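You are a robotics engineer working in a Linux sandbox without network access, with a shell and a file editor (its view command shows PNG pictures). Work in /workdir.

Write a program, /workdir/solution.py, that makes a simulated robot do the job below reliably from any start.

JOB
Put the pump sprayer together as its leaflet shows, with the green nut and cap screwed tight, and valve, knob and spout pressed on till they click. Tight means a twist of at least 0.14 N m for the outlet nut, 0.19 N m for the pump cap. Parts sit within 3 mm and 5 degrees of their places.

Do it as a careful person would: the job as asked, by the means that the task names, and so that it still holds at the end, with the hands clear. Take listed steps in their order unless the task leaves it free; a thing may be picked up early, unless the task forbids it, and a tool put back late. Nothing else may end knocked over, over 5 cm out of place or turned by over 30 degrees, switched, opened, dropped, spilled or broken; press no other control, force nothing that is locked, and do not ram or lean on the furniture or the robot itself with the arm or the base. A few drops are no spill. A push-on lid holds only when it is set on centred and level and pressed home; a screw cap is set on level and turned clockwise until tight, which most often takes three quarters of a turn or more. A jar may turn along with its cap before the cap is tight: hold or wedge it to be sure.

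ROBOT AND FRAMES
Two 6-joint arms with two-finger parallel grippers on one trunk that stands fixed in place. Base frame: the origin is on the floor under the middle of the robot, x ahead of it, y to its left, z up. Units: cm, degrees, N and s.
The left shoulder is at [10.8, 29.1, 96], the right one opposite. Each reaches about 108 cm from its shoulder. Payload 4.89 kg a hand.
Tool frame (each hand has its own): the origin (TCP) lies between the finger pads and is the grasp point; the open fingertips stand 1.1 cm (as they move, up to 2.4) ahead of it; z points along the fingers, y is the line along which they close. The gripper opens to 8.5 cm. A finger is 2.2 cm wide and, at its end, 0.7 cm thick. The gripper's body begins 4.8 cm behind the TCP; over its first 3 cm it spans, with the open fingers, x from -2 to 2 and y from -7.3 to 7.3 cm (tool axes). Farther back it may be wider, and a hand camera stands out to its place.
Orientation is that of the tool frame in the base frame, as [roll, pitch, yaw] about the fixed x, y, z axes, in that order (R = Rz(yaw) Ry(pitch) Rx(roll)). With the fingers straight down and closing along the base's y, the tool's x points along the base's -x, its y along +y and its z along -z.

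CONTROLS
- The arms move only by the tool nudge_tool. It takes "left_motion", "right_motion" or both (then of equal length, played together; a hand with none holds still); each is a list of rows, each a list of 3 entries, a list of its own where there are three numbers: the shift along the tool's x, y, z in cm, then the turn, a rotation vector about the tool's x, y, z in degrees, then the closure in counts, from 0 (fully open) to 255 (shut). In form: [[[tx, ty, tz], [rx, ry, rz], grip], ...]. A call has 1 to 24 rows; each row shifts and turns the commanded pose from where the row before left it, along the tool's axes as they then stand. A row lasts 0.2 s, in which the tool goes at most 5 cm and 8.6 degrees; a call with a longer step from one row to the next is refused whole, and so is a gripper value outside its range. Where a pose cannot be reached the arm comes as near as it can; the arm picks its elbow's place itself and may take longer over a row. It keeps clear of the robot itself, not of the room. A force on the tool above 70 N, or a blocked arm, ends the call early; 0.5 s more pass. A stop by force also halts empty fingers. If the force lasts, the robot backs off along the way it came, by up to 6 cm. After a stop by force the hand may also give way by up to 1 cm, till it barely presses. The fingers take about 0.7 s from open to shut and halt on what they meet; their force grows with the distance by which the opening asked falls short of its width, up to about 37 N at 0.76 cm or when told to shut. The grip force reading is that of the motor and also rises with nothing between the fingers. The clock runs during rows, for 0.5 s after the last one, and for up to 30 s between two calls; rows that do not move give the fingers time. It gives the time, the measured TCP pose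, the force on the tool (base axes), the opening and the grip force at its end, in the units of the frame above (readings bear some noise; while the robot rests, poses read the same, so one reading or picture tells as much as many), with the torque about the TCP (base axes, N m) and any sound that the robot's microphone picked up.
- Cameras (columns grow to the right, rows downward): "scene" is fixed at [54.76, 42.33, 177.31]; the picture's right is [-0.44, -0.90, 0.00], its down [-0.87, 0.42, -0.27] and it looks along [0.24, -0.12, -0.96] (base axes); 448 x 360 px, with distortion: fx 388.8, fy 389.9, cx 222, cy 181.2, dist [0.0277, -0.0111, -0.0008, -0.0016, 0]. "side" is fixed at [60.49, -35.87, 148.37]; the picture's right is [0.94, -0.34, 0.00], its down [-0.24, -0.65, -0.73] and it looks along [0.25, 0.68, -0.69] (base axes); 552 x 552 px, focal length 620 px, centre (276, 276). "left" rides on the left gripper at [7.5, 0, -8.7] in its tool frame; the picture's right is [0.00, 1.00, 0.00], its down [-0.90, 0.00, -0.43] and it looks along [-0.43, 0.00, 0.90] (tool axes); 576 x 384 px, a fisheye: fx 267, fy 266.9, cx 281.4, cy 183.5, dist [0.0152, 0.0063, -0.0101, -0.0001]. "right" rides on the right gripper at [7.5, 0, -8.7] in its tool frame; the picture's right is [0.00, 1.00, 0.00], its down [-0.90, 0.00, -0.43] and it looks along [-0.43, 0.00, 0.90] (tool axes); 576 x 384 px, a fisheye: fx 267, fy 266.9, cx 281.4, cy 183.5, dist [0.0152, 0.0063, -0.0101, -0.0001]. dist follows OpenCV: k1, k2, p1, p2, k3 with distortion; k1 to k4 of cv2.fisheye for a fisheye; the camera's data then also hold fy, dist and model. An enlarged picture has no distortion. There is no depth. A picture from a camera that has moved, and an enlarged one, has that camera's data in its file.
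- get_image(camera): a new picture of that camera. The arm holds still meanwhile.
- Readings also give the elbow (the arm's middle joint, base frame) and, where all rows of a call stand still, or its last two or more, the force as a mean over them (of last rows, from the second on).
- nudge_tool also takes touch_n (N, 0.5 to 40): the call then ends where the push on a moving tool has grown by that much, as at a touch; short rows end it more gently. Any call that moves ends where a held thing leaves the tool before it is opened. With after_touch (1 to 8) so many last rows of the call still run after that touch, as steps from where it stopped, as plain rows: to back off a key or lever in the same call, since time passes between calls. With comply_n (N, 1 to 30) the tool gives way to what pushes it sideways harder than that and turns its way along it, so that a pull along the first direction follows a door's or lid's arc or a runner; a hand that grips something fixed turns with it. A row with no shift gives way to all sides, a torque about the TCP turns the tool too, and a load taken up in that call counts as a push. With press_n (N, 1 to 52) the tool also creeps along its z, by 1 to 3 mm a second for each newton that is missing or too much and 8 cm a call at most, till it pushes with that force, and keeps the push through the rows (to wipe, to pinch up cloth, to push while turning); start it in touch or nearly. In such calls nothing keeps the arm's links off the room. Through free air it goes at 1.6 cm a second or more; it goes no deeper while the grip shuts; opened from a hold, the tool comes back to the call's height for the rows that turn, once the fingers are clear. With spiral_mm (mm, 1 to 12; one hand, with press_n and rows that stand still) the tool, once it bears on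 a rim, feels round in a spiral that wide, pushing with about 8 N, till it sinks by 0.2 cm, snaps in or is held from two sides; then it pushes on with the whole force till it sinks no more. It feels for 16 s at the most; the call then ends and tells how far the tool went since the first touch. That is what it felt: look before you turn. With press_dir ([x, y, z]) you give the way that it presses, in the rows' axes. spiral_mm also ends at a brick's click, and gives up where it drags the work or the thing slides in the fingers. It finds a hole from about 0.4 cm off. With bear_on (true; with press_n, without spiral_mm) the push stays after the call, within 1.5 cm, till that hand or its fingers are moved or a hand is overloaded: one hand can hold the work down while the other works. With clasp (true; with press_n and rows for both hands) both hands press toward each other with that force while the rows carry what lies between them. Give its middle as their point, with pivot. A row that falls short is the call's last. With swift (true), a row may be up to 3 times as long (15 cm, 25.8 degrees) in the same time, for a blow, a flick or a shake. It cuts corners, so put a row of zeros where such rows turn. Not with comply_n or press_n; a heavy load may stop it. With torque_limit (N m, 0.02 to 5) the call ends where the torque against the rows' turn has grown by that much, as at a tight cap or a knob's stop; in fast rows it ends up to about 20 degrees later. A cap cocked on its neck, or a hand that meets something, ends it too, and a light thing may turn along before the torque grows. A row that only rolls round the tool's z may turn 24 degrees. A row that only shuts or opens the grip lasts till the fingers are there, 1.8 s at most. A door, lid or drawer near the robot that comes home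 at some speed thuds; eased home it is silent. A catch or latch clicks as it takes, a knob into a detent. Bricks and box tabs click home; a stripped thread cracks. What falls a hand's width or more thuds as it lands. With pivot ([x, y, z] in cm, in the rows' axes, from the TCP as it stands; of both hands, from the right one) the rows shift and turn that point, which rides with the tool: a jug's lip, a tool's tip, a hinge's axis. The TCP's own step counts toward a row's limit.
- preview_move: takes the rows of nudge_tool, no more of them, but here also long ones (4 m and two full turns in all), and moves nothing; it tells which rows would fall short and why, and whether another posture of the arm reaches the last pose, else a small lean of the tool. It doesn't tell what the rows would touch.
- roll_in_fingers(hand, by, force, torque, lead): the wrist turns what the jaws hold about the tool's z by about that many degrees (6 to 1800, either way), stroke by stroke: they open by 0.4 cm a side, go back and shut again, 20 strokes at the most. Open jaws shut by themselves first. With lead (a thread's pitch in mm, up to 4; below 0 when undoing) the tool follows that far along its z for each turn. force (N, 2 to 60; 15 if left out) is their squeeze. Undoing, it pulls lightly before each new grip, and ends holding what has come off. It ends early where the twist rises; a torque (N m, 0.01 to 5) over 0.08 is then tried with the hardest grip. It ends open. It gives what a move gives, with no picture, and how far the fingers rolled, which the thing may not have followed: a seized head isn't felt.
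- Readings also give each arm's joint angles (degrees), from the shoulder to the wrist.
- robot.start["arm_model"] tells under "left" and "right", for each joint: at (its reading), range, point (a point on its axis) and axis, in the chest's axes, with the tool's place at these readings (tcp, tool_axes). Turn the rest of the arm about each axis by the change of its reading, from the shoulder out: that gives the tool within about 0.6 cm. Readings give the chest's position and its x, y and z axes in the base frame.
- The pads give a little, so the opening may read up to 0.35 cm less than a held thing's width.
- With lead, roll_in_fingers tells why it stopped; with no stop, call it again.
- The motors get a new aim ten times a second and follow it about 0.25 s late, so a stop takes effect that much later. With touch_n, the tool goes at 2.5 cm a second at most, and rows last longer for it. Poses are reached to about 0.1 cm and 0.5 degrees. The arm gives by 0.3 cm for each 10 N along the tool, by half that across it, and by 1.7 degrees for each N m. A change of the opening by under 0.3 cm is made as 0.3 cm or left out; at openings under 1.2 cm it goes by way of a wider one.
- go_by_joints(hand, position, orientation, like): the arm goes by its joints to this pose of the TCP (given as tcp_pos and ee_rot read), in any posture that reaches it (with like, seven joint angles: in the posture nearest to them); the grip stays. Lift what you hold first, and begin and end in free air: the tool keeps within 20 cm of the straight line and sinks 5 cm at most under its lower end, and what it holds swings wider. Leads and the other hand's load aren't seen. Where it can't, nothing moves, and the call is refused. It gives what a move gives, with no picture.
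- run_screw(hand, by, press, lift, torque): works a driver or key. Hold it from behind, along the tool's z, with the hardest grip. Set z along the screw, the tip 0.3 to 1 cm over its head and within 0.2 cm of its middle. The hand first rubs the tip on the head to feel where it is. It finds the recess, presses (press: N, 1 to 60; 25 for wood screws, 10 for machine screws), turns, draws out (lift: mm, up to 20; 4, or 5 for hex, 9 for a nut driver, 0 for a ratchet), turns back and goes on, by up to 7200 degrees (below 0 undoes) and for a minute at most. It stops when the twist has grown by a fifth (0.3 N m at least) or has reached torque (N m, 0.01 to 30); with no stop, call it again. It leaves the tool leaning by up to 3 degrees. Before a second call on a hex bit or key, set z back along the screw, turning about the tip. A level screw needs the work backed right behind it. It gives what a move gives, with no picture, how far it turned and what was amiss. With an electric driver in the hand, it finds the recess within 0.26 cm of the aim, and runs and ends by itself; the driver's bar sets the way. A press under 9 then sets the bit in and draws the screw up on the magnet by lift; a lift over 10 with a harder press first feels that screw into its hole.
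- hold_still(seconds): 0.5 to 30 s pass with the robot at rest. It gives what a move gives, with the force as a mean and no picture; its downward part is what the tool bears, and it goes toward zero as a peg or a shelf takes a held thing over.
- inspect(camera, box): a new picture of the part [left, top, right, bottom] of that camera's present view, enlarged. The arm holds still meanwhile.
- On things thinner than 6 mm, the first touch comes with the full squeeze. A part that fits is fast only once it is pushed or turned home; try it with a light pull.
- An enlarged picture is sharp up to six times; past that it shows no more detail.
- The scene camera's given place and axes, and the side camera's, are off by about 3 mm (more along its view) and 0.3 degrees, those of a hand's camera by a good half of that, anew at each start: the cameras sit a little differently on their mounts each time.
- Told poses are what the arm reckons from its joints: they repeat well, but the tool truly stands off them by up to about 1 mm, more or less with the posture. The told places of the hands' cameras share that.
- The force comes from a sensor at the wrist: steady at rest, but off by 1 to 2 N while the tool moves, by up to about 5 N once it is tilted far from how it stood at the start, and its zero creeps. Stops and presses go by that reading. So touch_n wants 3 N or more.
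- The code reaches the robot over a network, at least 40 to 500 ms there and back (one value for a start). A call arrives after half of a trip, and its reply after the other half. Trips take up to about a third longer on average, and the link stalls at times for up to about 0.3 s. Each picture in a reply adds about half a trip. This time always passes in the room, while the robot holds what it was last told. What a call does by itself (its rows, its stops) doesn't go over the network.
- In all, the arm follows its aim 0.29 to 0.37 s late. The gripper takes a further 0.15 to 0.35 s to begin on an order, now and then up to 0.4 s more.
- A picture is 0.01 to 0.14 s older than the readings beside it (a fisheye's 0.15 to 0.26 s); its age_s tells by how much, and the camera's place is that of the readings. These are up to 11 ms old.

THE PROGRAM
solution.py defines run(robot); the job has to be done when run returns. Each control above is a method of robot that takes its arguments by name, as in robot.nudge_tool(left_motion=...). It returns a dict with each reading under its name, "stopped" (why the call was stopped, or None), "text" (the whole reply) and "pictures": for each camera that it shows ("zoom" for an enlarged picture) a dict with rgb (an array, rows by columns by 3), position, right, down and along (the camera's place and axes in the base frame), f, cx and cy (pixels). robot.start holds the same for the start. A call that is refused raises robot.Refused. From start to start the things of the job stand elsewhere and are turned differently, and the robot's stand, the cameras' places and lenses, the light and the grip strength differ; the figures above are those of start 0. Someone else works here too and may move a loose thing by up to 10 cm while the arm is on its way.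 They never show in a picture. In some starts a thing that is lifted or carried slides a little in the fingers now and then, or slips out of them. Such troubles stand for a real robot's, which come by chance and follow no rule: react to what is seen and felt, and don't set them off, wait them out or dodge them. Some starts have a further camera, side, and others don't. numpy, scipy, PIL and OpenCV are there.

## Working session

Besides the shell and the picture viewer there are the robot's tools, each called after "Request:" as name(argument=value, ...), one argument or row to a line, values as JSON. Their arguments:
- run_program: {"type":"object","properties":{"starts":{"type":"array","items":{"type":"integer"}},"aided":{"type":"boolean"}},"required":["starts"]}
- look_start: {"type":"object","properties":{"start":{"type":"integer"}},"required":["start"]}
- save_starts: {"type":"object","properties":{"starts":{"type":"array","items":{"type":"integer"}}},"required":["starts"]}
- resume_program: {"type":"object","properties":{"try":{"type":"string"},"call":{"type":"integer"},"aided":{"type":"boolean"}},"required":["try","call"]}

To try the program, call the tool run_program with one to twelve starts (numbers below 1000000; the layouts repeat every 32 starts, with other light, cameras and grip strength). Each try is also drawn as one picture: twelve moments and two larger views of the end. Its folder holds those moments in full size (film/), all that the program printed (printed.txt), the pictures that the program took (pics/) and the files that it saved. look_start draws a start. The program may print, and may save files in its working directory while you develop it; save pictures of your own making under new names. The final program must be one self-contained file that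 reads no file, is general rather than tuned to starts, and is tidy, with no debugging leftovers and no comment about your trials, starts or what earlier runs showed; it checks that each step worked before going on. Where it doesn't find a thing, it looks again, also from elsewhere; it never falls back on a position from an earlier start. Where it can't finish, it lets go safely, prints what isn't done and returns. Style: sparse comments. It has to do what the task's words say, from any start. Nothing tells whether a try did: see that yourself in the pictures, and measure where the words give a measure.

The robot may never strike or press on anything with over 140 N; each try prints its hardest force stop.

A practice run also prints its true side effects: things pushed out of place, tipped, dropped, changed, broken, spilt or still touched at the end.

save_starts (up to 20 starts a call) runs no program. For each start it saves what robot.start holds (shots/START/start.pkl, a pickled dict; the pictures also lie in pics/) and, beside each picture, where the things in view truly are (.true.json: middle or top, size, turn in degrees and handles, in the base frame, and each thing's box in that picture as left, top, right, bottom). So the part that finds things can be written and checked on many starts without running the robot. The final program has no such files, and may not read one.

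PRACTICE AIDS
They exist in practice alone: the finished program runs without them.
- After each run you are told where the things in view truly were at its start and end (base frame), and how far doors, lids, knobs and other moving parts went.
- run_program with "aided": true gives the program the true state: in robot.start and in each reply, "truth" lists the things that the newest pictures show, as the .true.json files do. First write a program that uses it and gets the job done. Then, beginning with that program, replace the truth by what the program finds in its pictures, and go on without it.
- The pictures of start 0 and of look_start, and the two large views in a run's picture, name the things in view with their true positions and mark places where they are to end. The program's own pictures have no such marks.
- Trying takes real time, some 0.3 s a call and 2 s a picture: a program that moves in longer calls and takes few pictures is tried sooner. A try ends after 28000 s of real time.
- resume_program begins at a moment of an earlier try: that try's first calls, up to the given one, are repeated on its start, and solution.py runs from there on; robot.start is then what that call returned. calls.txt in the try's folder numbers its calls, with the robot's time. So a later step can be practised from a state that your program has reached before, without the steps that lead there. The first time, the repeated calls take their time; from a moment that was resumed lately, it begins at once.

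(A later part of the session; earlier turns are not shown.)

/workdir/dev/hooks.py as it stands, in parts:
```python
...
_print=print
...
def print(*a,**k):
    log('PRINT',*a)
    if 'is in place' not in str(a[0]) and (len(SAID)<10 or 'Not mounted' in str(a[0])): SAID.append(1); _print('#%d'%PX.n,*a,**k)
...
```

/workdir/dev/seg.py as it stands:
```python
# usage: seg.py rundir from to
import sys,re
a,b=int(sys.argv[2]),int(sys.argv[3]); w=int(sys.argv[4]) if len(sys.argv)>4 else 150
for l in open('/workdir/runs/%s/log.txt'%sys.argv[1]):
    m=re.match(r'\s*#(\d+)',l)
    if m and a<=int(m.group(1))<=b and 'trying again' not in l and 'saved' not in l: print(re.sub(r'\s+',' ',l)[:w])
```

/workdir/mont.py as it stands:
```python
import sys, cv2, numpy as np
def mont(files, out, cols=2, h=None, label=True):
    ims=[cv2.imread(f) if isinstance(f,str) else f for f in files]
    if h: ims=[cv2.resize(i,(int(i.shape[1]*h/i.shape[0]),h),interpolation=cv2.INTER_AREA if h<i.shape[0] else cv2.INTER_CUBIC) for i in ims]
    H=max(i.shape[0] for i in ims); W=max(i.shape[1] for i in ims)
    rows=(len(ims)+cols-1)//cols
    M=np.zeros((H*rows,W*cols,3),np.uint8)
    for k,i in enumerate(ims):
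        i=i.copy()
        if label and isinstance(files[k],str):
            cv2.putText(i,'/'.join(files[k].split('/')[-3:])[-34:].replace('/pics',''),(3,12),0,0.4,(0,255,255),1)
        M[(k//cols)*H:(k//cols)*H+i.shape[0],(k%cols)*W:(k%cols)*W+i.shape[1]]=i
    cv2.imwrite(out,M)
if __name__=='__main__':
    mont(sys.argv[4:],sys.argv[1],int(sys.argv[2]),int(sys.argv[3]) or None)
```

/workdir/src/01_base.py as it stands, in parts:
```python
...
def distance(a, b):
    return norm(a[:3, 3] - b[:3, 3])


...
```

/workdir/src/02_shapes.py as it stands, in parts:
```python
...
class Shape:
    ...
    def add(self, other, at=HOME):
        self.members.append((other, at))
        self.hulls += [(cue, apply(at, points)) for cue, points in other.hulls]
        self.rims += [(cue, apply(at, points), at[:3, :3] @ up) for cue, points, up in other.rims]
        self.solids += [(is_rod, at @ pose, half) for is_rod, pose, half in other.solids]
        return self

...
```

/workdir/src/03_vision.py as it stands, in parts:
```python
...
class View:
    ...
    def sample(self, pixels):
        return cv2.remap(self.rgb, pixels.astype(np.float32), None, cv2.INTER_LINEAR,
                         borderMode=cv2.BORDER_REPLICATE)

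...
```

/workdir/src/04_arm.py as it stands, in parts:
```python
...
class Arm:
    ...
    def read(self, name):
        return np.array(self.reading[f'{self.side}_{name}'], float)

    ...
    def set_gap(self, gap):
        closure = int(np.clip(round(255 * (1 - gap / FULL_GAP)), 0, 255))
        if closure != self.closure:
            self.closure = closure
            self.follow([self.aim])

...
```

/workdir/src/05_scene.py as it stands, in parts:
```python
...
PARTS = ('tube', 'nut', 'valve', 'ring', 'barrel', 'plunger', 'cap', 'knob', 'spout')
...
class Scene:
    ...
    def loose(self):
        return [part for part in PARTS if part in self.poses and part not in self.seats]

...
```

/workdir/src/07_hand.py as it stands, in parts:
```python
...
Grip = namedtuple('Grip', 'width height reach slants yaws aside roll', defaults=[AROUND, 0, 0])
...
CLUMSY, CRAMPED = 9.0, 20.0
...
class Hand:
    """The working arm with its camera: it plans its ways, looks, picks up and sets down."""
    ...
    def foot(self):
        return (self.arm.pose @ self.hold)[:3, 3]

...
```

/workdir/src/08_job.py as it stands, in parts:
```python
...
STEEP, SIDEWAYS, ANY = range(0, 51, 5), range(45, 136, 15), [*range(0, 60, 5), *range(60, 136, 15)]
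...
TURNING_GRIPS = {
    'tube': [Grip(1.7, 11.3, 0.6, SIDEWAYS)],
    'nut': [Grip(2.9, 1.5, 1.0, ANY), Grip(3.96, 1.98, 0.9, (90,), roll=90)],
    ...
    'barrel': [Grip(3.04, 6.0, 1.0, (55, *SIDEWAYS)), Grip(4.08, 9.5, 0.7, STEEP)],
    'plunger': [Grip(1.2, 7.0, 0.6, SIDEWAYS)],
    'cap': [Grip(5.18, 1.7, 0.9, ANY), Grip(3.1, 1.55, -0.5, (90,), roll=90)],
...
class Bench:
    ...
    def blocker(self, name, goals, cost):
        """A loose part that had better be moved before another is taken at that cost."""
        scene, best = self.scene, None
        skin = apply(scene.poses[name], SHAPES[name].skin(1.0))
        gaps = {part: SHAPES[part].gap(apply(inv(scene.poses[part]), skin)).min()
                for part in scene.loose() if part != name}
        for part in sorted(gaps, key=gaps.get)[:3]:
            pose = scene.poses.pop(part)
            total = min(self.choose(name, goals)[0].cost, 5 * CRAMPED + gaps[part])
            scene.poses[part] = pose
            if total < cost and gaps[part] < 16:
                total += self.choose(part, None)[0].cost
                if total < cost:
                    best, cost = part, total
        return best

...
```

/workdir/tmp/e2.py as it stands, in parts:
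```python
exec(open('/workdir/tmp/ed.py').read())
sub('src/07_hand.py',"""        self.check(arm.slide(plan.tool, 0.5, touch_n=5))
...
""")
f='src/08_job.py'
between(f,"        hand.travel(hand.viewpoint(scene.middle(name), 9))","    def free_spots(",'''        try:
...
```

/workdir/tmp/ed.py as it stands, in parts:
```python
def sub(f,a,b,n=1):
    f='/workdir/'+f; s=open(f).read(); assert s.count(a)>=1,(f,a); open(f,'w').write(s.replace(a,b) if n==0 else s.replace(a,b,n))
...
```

Request:
run_program(
  starts=[0,10,12,15],
  aided=true,
)

```text
start 0: the program ran to its end; ended at 829 s after 364 calls; force stops 0; side effects: none; picture: runs/033_start0/film.png
truly, at the start (base frame, cm): sprayer tank middle [88.3, 36.9, 78.5], turned -37.0 degrees; suction tube middle [84.8, 54.0, 79.1], turned -95.0 degrees; sealing ring middle [90.1, 6.8, 72.4], turned -141.0 degrees; pump barrel middle [89.3, 59.3, 76.9], turned 7.0 degrees; pump plunger middle [91.2, 53.5, 80.0], turned -95.0 degrees; outlet nut middle [103.5, 4.9, 73.4], turned -76.0 degrees; safety valve middle [70.6, 39.6, 73.2], turned -138.0 degrees; pump cap middle [67.0, 5.2, 73.5], turned 177.0 degrees; pump knob middle [77.6, 12.4, 73.5], turned -14.0 degrees; spray spout middle [69.6, 56.9, 72.9], turned -61.0 degrees
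truly, at the end (base frame, cm): sprayer tank middle [88.7, 37.6, 78.5], turned -32.0 degrees; suction tube middle [82.2, 41.6, 79.1], turned -170.0 degrees; sealing ring middle [86.1, 39.2, 82.8], turned -153.0 degrees; pump barrel middle [89.3, 59.3, 76.9], turned 7.0 degrees; pump plunger middle [91.2, 53.5, 80.0], turned -95.0 degrees; outlet nut middle [82.3, 41.7, 84.7], turned -148.0 degrees; safety valve middle [83.7, 35.3, 84.4], turned -133.0 degrees; pump cap middle [67.0, 5.2, 73.5], turned 177.0 degrees; pump knob middle [77.6, 12.4, 73.5], turned -14.0 degrees; spray spout middle [71.6, 49.2, 72.9], turned -43.0 degrees
#147 tighten 40 28 0.00 -> 20 0.25
#216 STUDY barrel
#219 MAKE ROOM barrel spout cpu 19
#219 STUDY spout
#240 MAKE ROOM barrel None cpu 8
#240 barrel: there is no room to take the barrel; trying again
#243 STUDY barrel
#246 MAKE ROOM barrel None cpu 11
#251 MAKE ROOM barrel None cpu 11
#257 barrel: the fingers met something on their way to the barrel; trying again
#360 Not mounted: barrel, plunger, cap, knob, spout. The reason: the fingers met something on their way to the barrel.
real cpu 324

start 10: the program ran to its end; ended at 825 s after 525 calls; force stops 0; side effects: none; picture: runs/033_start10/film.png
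truly, at the start (base frame, cm): sprayer tank middle [91.6, 38.2, 78.5], turned 3.0 degrees; suction tube middle [84.1, 53.9, 79.1], turned -83.0 degrees; sealing ring middle [84.9, 4.8, 72.4], turned 121.0 degrees; pump barrel middle [98.5, 17.3, 76.9], turned 158.0 degrees; pump plunger middle [90.6, 54.7, 80.0], turned -83.0 degrees; outlet nut middle [106.5, 11.0, 73.4], turned -160.0 degrees; safety valve middle [76.9, 39.5, 73.2], turned -59.0 degrees; pump cap middle [81.4, 13.1, 73.5], turned 91.0 degrees; pump knob middle [71.8, 23.4, 73.5], turned 69.0 degrees; spray spout middle [98.8, 7.8, 72.9], turned 123.0 degrees
truly, at the end (base frame, cm): sprayer tank middle [92.0, 38.7, 78.5], turned -3.0 degrees; suction tube middle [84.4, 39.1, 79.1], turned -128.0 degrees; sealing ring middle [89.1, 38.9, 82.8], turned 126.0 degrees; pump barrel middle [89.0, 38.8, 80.9], turned 155.0 degrees; pump plunger middle [89.0, 38.9, 83.6], turned -109.0 degrees; outlet nut middle [84.4, 39.1, 84.7], turned -39.0 degrees; safety valve middle [88.8, 34.3, 84.4], turned 78.0 degrees; pump cap middle [89.0, 38.9, 84.8], turned 81.0 degrees; pump knob middle [89.0, 38.9, 90.6], turned 80.0 degrees; spray spout middle [83.1, 39.2, 87.4], turned -3.0 degrees
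#48 STUDY nut
#51 MAKE ROOM nut barrel cpu 11
#66 MAKE ROOM nut None cpu 4
#70 MAKE ROOM nut None cpu 4
#182 tighten 40 28 0.00 -> 10 0.26
#431 tighten 25 16 0.00 -> 20 0.28
#458 STUDY spout
#461 MAKE ROOM spout None cpu 0
real cpu 113

start 12: the program ran to its end; ended at 800 s after 479 calls; force stops 0; side effects: none; picture: runs/033_start12/film.png
truly, at the start (base frame, cm): sprayer tank middle [88.0, 34.8, 78.5], turned 81.0 degrees; suction tube middle [73.2, 51.0, 79.1], turned -62.0 degrees; sealing ring middle [81.8, 7.1, 72.4], turned -59.0 degrees; pump barrel middle [85.7, 20.0, 76.9], turned -36.0 degrees; pump plunger middle [78.9, 54.1, 80.0], turned -62.0 degrees; outlet nut middle [64.5, 21.0, 73.4], turned -169.0 degrees; safety valve middle [71.6, 5.9, 73.2], turned -18.0 degrees; pump cap middle [72.5, 16.1, 73.5], turned 81.0 degrees; pump knob middle [64.3, 44.2, 73.5], turned -3.0 degrees; spray spout middle [81.6, 6.6, 73.5], turned 153.0 degrees; parts block middle [78.7, 54.0, 75.7], turned -62.0 degrees
truly, at the end (base frame, cm): sprayer tank middle [88.9, 34.2, 78.5], turned 72.0 degrees; suction tube middle [86.6, 26.9, 79.1], turned -84.0 degrees; sealing ring middle [88.0, 31.4, 82.8], turned -52.0 degrees; pump barrel middle [88.0, 31.3, 80.9], turned -83.0 degrees; pump plunger middle [88.0, 31.3, 83.6], turned -87.0 degrees; outlet nut middle [86.6, 27.0, 84.7], turned 153.0 degrees; safety valve middle [92.4, 30.0, 84.4], turned -135.0 degrees; pump cap middle [88.0, 31.4, 84.8], turned 84.0 degrees; pump knob middle [88.0, 31.3, 90.6], turned -16.0 degrees; spray spout middle [86.2, 25.7, 87.4], turned 73.0 degrees
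#144 tighten 40 28 0.02 -> 15 0.24
#204 STUDY ring
#209 MAKE ROOM ring spout cpu 9
#409 tighten 30 16 0.02 -> 20 0.30
real cpu 101

start 15: the program ran to its end; ended at 864 s after 496 calls; force stops 0; side effects: none; picture: runs/033_start15/film.png
truly, at the start (base frame, cm): sprayer tank middle [73.9, 35.4, 78.5], turned 3.0 degrees; suction tube middle [62.4, 48.9, 79.1], turned -88.0 degrees; sealing ring middle [78.5, 18.9, 72.4], turned -157.0 degrees; pump barrel middle [74.8, 56.5, 76.9], turned 25.0 degrees; pump plunger middle [68.9, 49.1, 80.0], turned -88.0 degrees; outlet nut middle [87.4, 7.5, 73.4], turned 63.0 degrees; safety valve middle [59.2, 20.5, 73.2], turned 147.0 degrees; pump cap middle [62.2, 11.8, 73.5], turned -39.0 degrees; pump knob middle [76.5, 8.0, 73.5], turned -155.0 degrees; spray spout middle [75.7, 22.1, 72.7], turned 40.0 degrees; parts block middle [68.7, 49.1, 75.7], turned -88.0 degrees; spout rest middle [67.2, 24.3, 73.2], turned -90.0 degrees
truly, at the end (base frame, cm): sprayer tank middle [73.5, 35.6, 78.5], turned -2.0 degrees; suction tube middle [65.9, 35.9, 79.1], turned -124.0 degrees; sealing ring middle [70.5, 35.7, 82.8], turned 178.0 degrees; pump barrel middle [70.4, 35.7, 80.9], turned -17.0 degrees; pump plunger middle [70.4, 35.7, 83.6], turned -113.0 degrees; outlet nut middle [65.9, 35.9, 84.7], turned 108.0 degrees; safety valve middle [70.3, 31.1, 84.4], turned -117.0 degrees; pump cap middle [70.5, 35.7, 84.8], turned -28.0 degrees; pump knob middle [70.4, 35.7, 90.6], turned -132.0 degrees; spray spout middle [64.5, 35.9, 87.4], turned -2.0 degrees
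#157 tighten 40 28 0.01 -> 5 0.25
#200 STUDY ring
#205 MAKE ROOM ring spout cpu 8
#205 STUDY spout
#413 tighten 30 16 0.01 -> 25 0.30
real cpu 149
```

```bash
cd /workdir && python3 dev/seg.py 033_start0 216 300 140 | grep -v "_tank\|_block" | head -60; echo; python3 dev/seg.py 032_start0 226 246 140 | head -20;  python3 mont.py tmp/m.png 4 380 $(ls runs/033_start0/v02[4-9]*barrel.jpg | head -6) runs/033_start0/film/08* runs/033_start0/film/09*
```

```text
#216 t341 VERIFY v0216_38_ring 0.69 d [-0.09 0. -0.05] r [-0. 0. -0.2] 
#216 t341 done ring cpu 1 truth@216 [86.1, 39.2, 82.8] tilt 0 yaw -153.0 truth@216 [88.7, 37.6, 78.5] tilt 0 yaw -32.0 
#216 t341 PRINT The ring is in place. 
#216 t341 plan barrel 30.75 mount tilt 35 roll -83 cpu 4.5 
#216 t341 PRINT STUDY barrel 
#219 t351 fit v0219_39_barrel 0.69 d [ 0.09 0.03 -0.02] r [-0. -0.1 0. ] 
#219 t351 plan barrel inf cpu 4.1 
#219 t351 plan barrel inf cpu 3.7 
#219 t351 plan spout 15.05 lie CLAMP tilt 35 roll -38 cpu 7.7 
#219 t351 plan barrel inf cpu 3.9 
#219 t351 plan barrel inf cpu 3.9 
#219 t351 PRINT MAKE ROOM barrel spout cpu 19 
#219 t351 plan spout 15.05 lie CLAMP tilt 35 roll -38 cpu 8.1 
#219 t351 PRINT STUDY spout 
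#222 t384 fit v0222_40_spout 0.78 d [-0.01 0.05 -0. ] r [ 0.1 -0. -0.7] 
#222 t384 plan spout 14.76 lie CLAMP tilt 30 roll -62 cpu 7.1 
#226 t397 fit v0226_41_spout 0.78 d [-0.01 -0.01 0.01] r [0.1 0.1 0.1] 
#226 t397 take spout [69.71 56.9 72.86] tilt 90 truth@226 [69.6, 56.9, 72.9] tilt 90 yaw -61.0 
#230 t404 took spout 3.67 5.447216887488258 34.9 [1. 0. 0.1] 
#233 t406 fit v0233_42_spout 0.43 d [-0.39 0.59 -0.12] r [ 0.9 -3.5 -1.5] 
#233 t406 fit v0233_43_spout 0.76 d [-0.29 0.9 -0.09] r [ 0. -6.5 -0.8] 
#236 t408 fit v0236_44_spout 0.70 d [ 0.01 -0.01 -0.03] r [ 0.3 -0.5 -0.2] 
#237 t410 lower from [-15.53 1.28 3.32] truth@237 [71.4, 48.6, 75.0] tilt 94 yaw -65.0 
 #238 t411 nudge_tool: row 6 (left hand): touch 
#238 t411 lowered to [-15.54 1.31 1.6 ] [1.9 0.9 2.5] 
#240 t414 plan barrel inf cpu 2.9 
#240 t414 plan barrel inf cpu 2.7 
#240 t414 plan barrel inf cpu 2.9 
#240 t414 plan barrel inf cpu 2.8 
#240 t414 PRINT MAKE ROOM barrel None cpu 8 
#240 t414 TROUBLE there is no room to take the barrel < <module> run run mount bring fetch pick_up 
#240 t414 free_hand None 
#243 t429 plan barrel inf cpu 2.8 
#243 t429 PRINT STUDY barrel 
#246 t439 fit v0246_45_barrel 0.80 d [-0.04 -0.02 0. ] r [ 0.1 -0.1 -0. ] 
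#246 t439 plan barrel 31.25 mount tilt 35 roll -83 cpu 3.9 
#246 t439 plan barrel 31.25 mount tilt 35 roll -83 cpu 3.7 
#246 t439 plan barrel 31.25 mount tilt 35 roll -83 cpu 3.8 
#246 t439 plan barrel 31.25 mount tilt 35 roll -83 cpu 3.9 
#246 t439 PRINT MAKE ROOM barrel None cpu 11 
#251 t465 fit v0251_46_barrel 0.86 d [-0.01 0.07 -0. ] r [-0.1 0. 0. ] 
#251 t465 plan barrel 31.07 mount tilt 40 roll -103 cpu 4.0 
#251 t465 plan barrel 31.07 mount tilt 40 roll -103 cpu 3.8 
#251 t465 plan barrel 31.07 mount tilt 40 roll -103 cpu 3.8 
#251 t465 plan barrel 31.07 mount tilt 40 roll -103 cpu 3.9 
#251 t465 PRINT MAKE ROOM barrel None cpu 11 
#254 t483 fit v0254_47_barrel 0.66 d [ 0. -0.03 0.01] r [0. 0. 0.] 
#254 t483 fit v0254_48_barrel 0.66 d [ 0. -0.03 0.01] r [0. 0. 0.] 
#254 t483 SEARCH 3.7s v0254_49_barrel none 
#254 t483 take barrel [89.34 59.27 76.94] tilt 0 truth@254 [89.3, 59.3, 76.9] tilt 0 yaw 7.0 
 #256 t490 nudge_tool: row 7 (left hand): touch 
#257 t491 TROUBLE the fingers met something on their way to the barrel < run mount bring fetch pick_up take 
#257 t491 free_hand None 
#260 t495 plan barrel 32.94 mount tilt 40 roll 77 cpu 4.0 
#260 t495 PRINT STUDY barrel 
#263 t502 fit v0263_50_barrel 0.87 d [ 0.02 -0.01 0. ] r [-0. -0. 0.] 
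#263 t502 plan barrel 33.04 mount tilt 35 roll 79 cpu 4.1 
#263 t502 plan barrel 33.04 mount tilt 35 roll 79 cpu 3.8 
#263 t502 plan barrel 33.04 mount tilt 35 roll 79 cpu 3.7 
#263 t502 plan barrel 33.04 mount tilt 35 roll 79 cpu 3.8 

#226 t369 fit v0226_45_tank 0.75 d [-0.02 0.01 0. ] r [ 0. 0. -0.] 
#226 t369 VERIFY v0226_46_ring 0.72 d [ 0.04 0.11 -0.02] r [ 0. -0. 0.6] 
#226 t369 done ring cpu 1 truth@226 [86.4, 39.3, 82.8] tilt 0 yaw -162.0 truth@226 [89.0, 37.7, 78.5] tilt 0 yaw -30.0 
#226 t369 PRINT The ring is in place. 
#226 t369 plan barrel 29.9 mount tilt 35 roll -82 cpu 3.8 
#226 t369 PRINT STUDY barrel 
#229 t377 fit v0229_47_barrel 0.65 d [ 0.07 0.01 -0.01] r [0. 0. 0.] 
#229 t377 fit v0229_48_barrel 0.64 d [ 0.07 0.01 -0.01] r [0. 0. 0.] 
#229 t377 FREE 1s v0229_49_barrel 0.50 d [-0.92 -1.01 0.1 ] r [-14.4 30.5 40.9] 
#229 t377 plan barrel 30.82 mount tilt 35 roll -82 cpu 3.7 
#229 t377 plan barrel 30.82 mount tilt 35 roll -82 cpu 3.3 
#229 t377 plan barrel 30.82 mount tilt 35 roll -82 cpu 3.2 
#229 t377 plan barrel 30.82 mount tilt 35 roll -82 cpu 3.5 
#229 t377 PRINT MAKE ROOM barrel None cpu 10 
#233 t399 fit v0233_50_barrel 0.83 d [-0.06 0.11 0. ] r [-0. 0. 0.] 
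#233 t399 take barrel [89.32 59.33 76.95] tilt 0 truth@233 [89.3, 59.3, 76.9] tilt 0 yaw 7.0 
#237 t406 took barrel 4.03 4.08 36.5 [1. 0.2 0.2] 
#240 t411 fit v0240_51_barrel 0.76 d [ 0.07 -0.05 -0.04] r [-0.1 1.3 0.1] 
#240 t411 fit v0240_52_tank 0.78 d [-0.01 0.05 0. ] r [-0. 0. 0.3] 
#243 t415 lower from [-0.02 -0.05 13.37] truth@243 [86.3, 39.3, 90.3] tilt 1 yaw 12.0 
```

View /workdir/tmp/m.png

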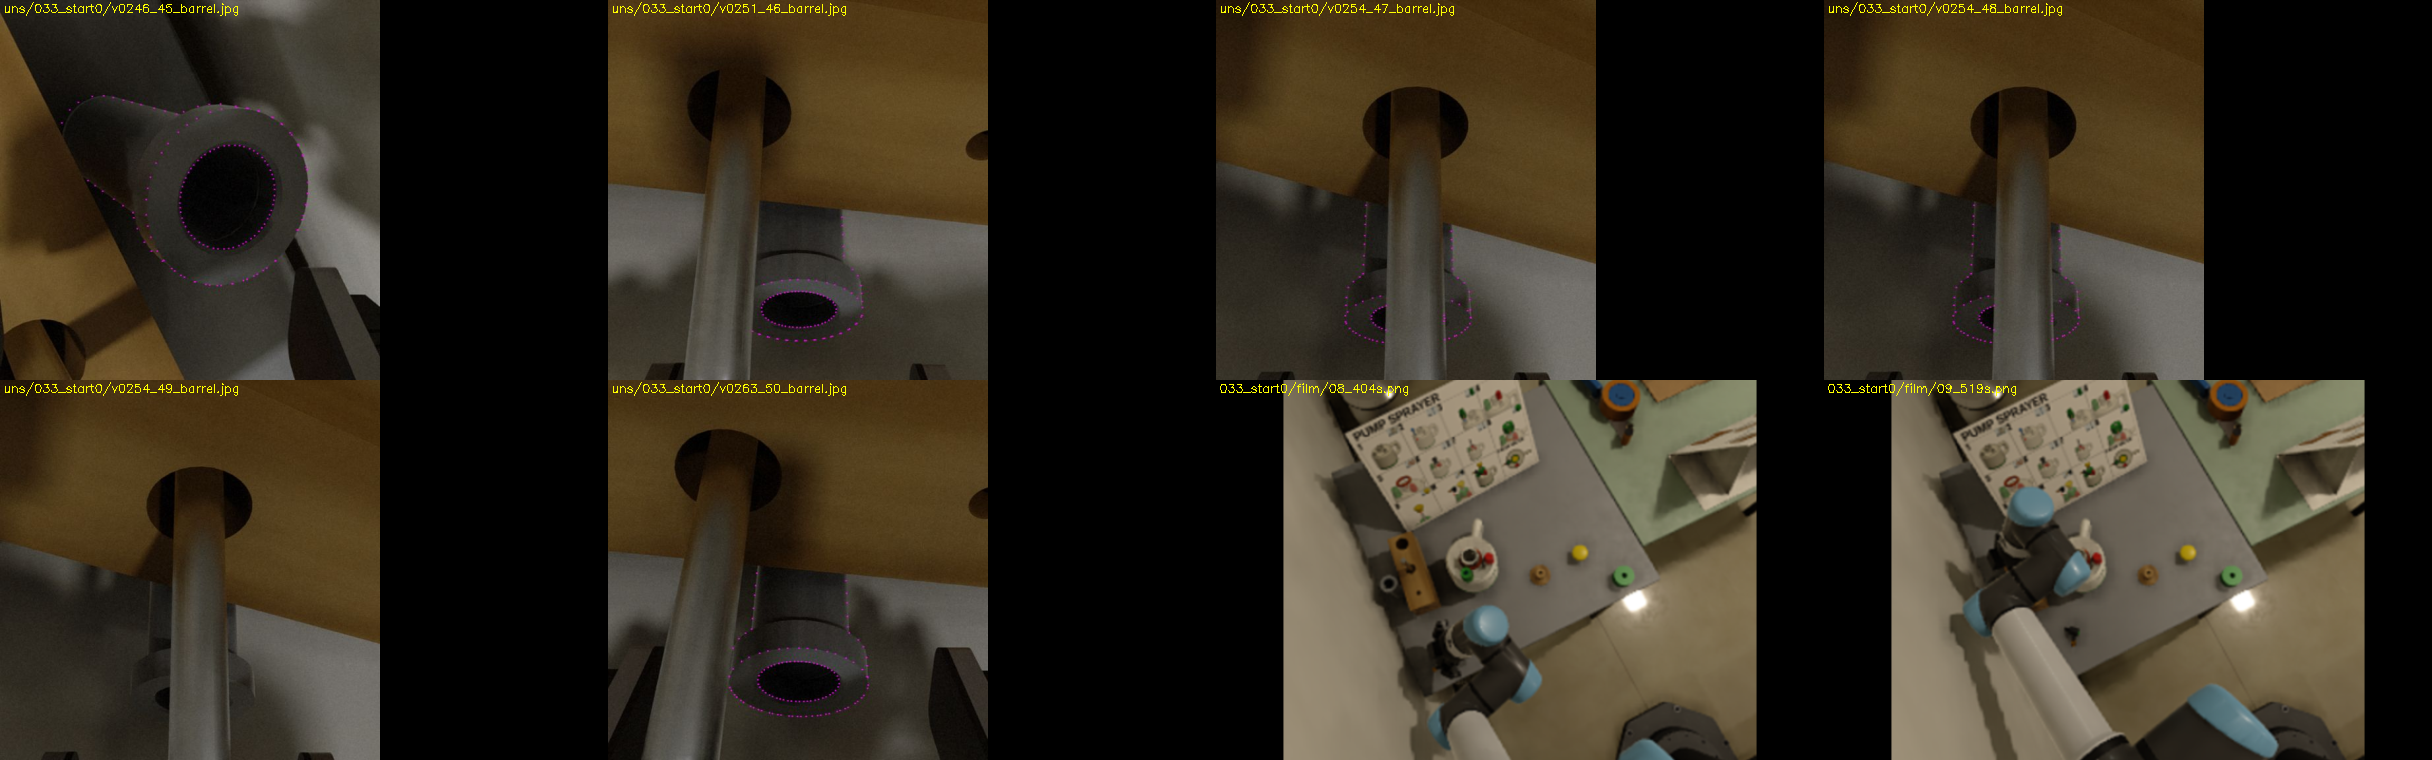

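```bash
cd /workdir && cat > tmp/e.py <<'E'
exec(open('/workdir/tmp/ed.py').read())
f='src/08_job.py'
sub(f,"'tube': [Grip(1.7, 11.3, 0.6, SIDEWAYS)],","'tube': [Grip(1.7, 11.3, 0.6, ANY)],")
sub(f,"'plunger': [Grip(1.2, 7.0, 0.6, SIDEWAYS)],","'plunger': [Grip(1.2, 7.0, 0.6, SIDEWAYS), Grip(1.2, 12.3, 0.8, ANY)],")
sub(f,"""                for part in scene.loose() if part != name}
        for part in sorted(gaps, key=gaps.get)[:3]:""","""                for part in PARTS[PARTS.index(name) + 1:] if part in scene.poses}
        for part in sorted(gaps, key=gaps.get)[:3]:""")
sub(f,'"""A loose part that had better','"""A later part that had better')
sub(f,"if total < cost and gaps[part] < 16:","if total < cost and gaps[part] < (16 if total < 5 * CRAMPED else 8):")
E
python3 tmp/e.py; cat > dev/drop.py <<'E'

# ======== dev: induced drops
import random
_travel=Hand.travel; DROPPED=set(); RND=[None]
def travel(s,goal):
    if RND[0] is None:
        RND[0]=random.Random(int(s.scene.poses['block'][0,3]*10)//3+DROPSEED); s.dropset=set(RND[0].sample(PARTS,NDROP)) if NDROP else set(DROPS); _print('DROPS',sorted(s.dropset))
    r=RND[0]
    if s.held in s.dropset and s.held not in DROPPED and distance(s.arm.aim,goal)>4 and r.random()<(0.5 if s.held in('nut','valve','spout') else 1):
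        follow=s.arm.follow
        def cut(path,**k):
            del s.arm.follow
            follow(path[:max(1,round(len(path)*r.uniform(0.1,1.0)))])
            DROPPED.add(s.held); print('DROP',s.held,s.foot.round(0))
            s.arm.set_gap(s.width+0.8); s.arm.set_gap(0)
            return 'the held thing left the tool'
        s.arm.follow=cut
    try: _travel(s,goal)
    finally: s.arm.__dict__.pop('follow',None)
Hand.travel=travel
E
python3 tmp/b5.py runs/033_start0/state_ring.pkl runs/031_start1/state_ring.pkl;  python3 dev/state.py runs/033_start0 ring; ./build.sh dev/hooks.py tmp/state.py dev/e0.py
```

```text
033_start0/ barrel: [plunger: tabl_ 6.4 ] mount 4.6 | plunger: mount 2.8 | cap: mount 1.7 | knob: mount 0.5 | spout: tabl_ CLAMP 15.2 (11s) rest^ 5.9 (7s) mount 3.8
031_start1/ barrel: [plunger: tabl_ 6.6 ] mount 4.7 | plunger: mount 2.9 | cap: mount 1.9 | knob: mount 0.5 | spout: rest^ 6.1 (6s) mount 3.7
resume at call 216
2148 solution.py
```

```bash
cd /workdir && ls && wc -l src/*.py && cat build.sh && cat dev/e0.py && cat dev/drop.py
```

```text
__pycache__
build.sh
dev
mont.py
pics
runs
shots
solution.py
src
start0
tmp
  124 src/01_base.py
  201 src/02_shapes.py
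  287 src/03_vision.py
  199 src/04_arm.py
  234 src/05_scene.py
   68 src/06_eyes.py
  306 src/07_hand.py
  350 src/08_job.py
  230 src/09_steps.py
 1999 total
#!/bin/bash
# usage: build.sh [dev files...]  -> solution.py
cd /workdir; cat src/*.py "$@" > solution.py; python3 -m py_compile solution.py && wc -l solution.py

def wrapm(cls,name,after=None,before=None):
    f=getattr(cls,name)
    def g(s,*a,**k):
        if before: before(s,*a,**k)
        t=time.process_time(); r=f(s,*a,**k)
        if after: after(s,r,time.process_time()-t,*a,**k)
        return r
    setattr(cls,name,g)
def in_tank(sc,p): return apply(inv(sc.poses['tank']),p)
wrapm(Bench,'choose',lambda s,r,t,name,goals: log('plan',name,round(r[0].cost,2),*(() if r[0].tool is None else ('mount' if r[1] is goals else 'up' if r[1].poses[0][2,2]>.9 else 'lie','' if r[2] else 'CLAMP','tilt',round(angle(r[0].tool[:3,2],-Z)),'roll',round(s.hand.arm.posture(r[0].tool).roll[0]))),'cpu %.1f'%t))
wrapm(Hand,'take',lambda s,r,t,name,plan,*a: log('took',name,s.arm.gap,plan.width,s.arm.read('grip_force'),s.arm.read('force')),lambda s,name,*a: log('take',name,s.scene.middle(name),'tilt %.0f'%angle(s.scene.poses[name][:3,2],Z),tr(name)))
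wrapm(Bench,'find',lambda s,r,t,name: log('found',s.scene.middle(name),s.scene.poses[name][:3,2],tr(name),'cpu %.1f'%t),lambda s,name: print('FIND',name))
wrapm(Bench,'blocker',lambda s,r,t,name,*a: print('MAKE ROOM',name,r,'cpu %.0f'%t))
wrapm(Bench,'study',None,lambda s,name: print('STUDY',name))
wrapm(Hand,'lower',lambda s,r,t,d: log('lowered to',in_tank(s.scene,s.foot),s.arm.read('force')),lambda s,d: log('lower from',in_tank(s.scene,s.foot),tr(s.held)))
wrapm(Arm,'press',lambda s,r,t,f: log('press',f,s.read('force'),'tips %.2f'%(s.pose[2,3]-72-fingertip(s.gap))))
wrapm(Arm,'wind',lambda s,r,t,d,f,**k: log('wind %.0f'%r[0],'F',s.read('force').round(),'T %.2f'%s.read('torque')[2],'tips %.2f'%(s.pose[2,3]-72-fingertip(s.gap)),'gap',s.gap))
wrapm(Job,'tighten',lambda s,r,t,*a: print('tighten',a[1],a[3],'%.2f'%a[2],'-> %d %.2f'%r))
wrapm(Job,'mount',lambda s,r,t,name: (log('done',name,'cpu %.0f'%t,tr(name),tr('tank')),save_state(name,s)))
wrapm(Bench,'survey',lambda s,r,t: log('survey cpu %.0f'%t,{k:(s.scene.middle(k)[:2]-PX.truth[k]['centre'][:2]).round(1).tolist() if k in s.scene.poses and k in PX.truth else k in s.scene.poses for k in THINGS}))
wrapm(Bench,'prepare',lambda s,r,t: (log('mount',s.hand.camera.mount),save_state('cal',s)))
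wrapm(Bench,'free_hand',None,lambda s: log('free_hand',s.hand.held))
_search=Scene.search
def search(s,view,name,*a,**k):
    QUIET[0]+=1; t=time.process_time()
    try: f=_search(s,view,name,*a,**k)
    finally: QUIET[0]-=1
    if JOB[0] and JOB[0].hand: dump(view,s.whole(name),f,f.pose if f.pose is not None else HOME,(dict(s.__dict__),0,0,0,0),'SEARCH %.1fs'%(time.process_time()-t))
    return f
Scene.search=search
_T=Trouble.__init__
NT=[0]
def _init(s,*a):
    _T(s,*a); NT[0]+=1
    if NT[0]>14 or PX.t>1900: print('Not mounted: DEV LIMIT'); raise SystemExit
    log('TROUBLE',*a,'<',' '.join(f.name for f in traceback.extract_stack()[-9:-1] if f.name!='g'))
Trouble.__init__=_init
_run=run; _Job=Job
def begin(robot):
    global PX
    if 'BLOB' in globals(): j=load_state(robot,BLOB,_Job)
    else: PX=Proxy(robot); j=_Job(PX); j.tag=None
    JOB[0]=j
    return j
def run(robot):
    global Job
    j=begin(robot)
    if j.tag:
        j.prepare=lambda: None
        done=PARTS[:PARTS.index(j.tag)+1] if j.tag in PARTS else ()
        m=j.mount; j.mount=lambda name: None if name in done else m(name)
    Job=lambda robot: j
    try: _run(PX)
    except SystemExit: pass
    _print('real cpu %.0f'%time.process_time())
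def photo(j,tag):
    h,sc=j.hand,j.scene
    v=h.camera.view(apply(sc.poses['tank'],np.vstack([circle(6.5,10),circle(3,19)])))
    cv2.imwrite('p_%s.jpg'%tag,draw(v,[])); return v

# ======== dev: induced drops
import random
_travel=Hand.travel; DROPPED=set(); RND=[None]
def travel(s,goal):
    if RND[0] is None:
        RND[0]=random.Random(int(s.scene.poses['block'][0,3]*10)//3+DROPSEED); s.dropset=set(RND[0].sample(PARTS,NDROP)) if NDROP else set(DROPS); _print('DROPS',sorted(s.dropset))
    r=RND[0]
    if s.held in s.dropset and s.held not in DROPPED and distance(s.arm.aim,goal)>4 and r.random()<(0.5 if s.held in('nut','valve','spout') else 1):
        follow=s.arm.follow
        def cut(path,**k):
            del s.arm.follow
            follow(path[:max(1,round(len(path)*r.uniform(0.1,1.0)))])
            DROPPED.add(s.held); print('DROP',s.held,s.foot.round(0))
            s.arm.set_gap(s.width+0.8); s.arm.set_gap(0)
            return 'the held thing left the tool'
        s.arm.follow=cut
    try: _travel(s,goal)
    finally: s.arm.__dict__.pop('follow',None)
Hand.travel=travel
```

Request:
resume_program(
  try="033_start0",
  call=216,
  aided=true,
)

```text
start 0: the program ran to its end; ended at 834 s after 283 calls; force stops 0; side effects: none; picture: runs/034_start0/film.png
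truly, at the start (base frame, cm): sprayer tank middle [88.3, 36.9, 78.5], turned -37.0 degrees; suction tube middle [84.8, 54.0, 79.1], turned -95.0 degrees; sealing ring middle [90.1, 6.8, 72.4], turned -141.0 degrees; pump barrel middle [89.3, 59.3, 76.9], turned 7.0 degrees; pump plunger middle [91.2, 53.5, 80.0], turned -95.0 degrees; outlet nut middle [103.5, 4.9, 73.4], turned -76.0 degrees; safety valve middle [70.6, 39.6, 73.2], turned -138.0 degrees; pump cap middle [67.0, 5.2, 73.5], turned 177.0 degrees; pump knob middle [77.6, 12.4, 73.5], turned -14.0 degrees; spray spout middle [69.6, 56.9, 72.9], turned -61.0 degrees
truly, at the end (base frame, cm): sprayer tank middle [88.7, 37.2, 78.5], turned -41.0 degrees; suction tube middle [82.9, 42.1, 79.1], turned -179.0 degrees; sealing ring middle [86.3, 39.1, 82.8], turned -161.0 degrees; pump barrel middle [86.5, 39.1, 80.9], turned 7.0 degrees; pump plunger middle [86.4, 39.1, 83.6], turned 154.0 degrees; outlet nut middle [82.9, 42.2, 84.7], turned -157.0 degrees; safety valve middle [83.4, 35.7, 84.4], turned -142.0 degrees; pump cap middle [86.4, 39.1, 84.9], turned -139.0 degrees; pump knob middle [86.4, 39.1, 90.6], turned 4.0 degrees; spray spout middle [81.9, 43.0, 87.4], turned -41.0 degrees
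#216 STUDY barrel
#219 MAKE ROOM barrel plunger cpu 10
#404 tighten 25 16 0.00 -> 20 0.27
#433 STUDY spout
#436 MAKE ROOM spout None cpu 0
real cpu 79
```

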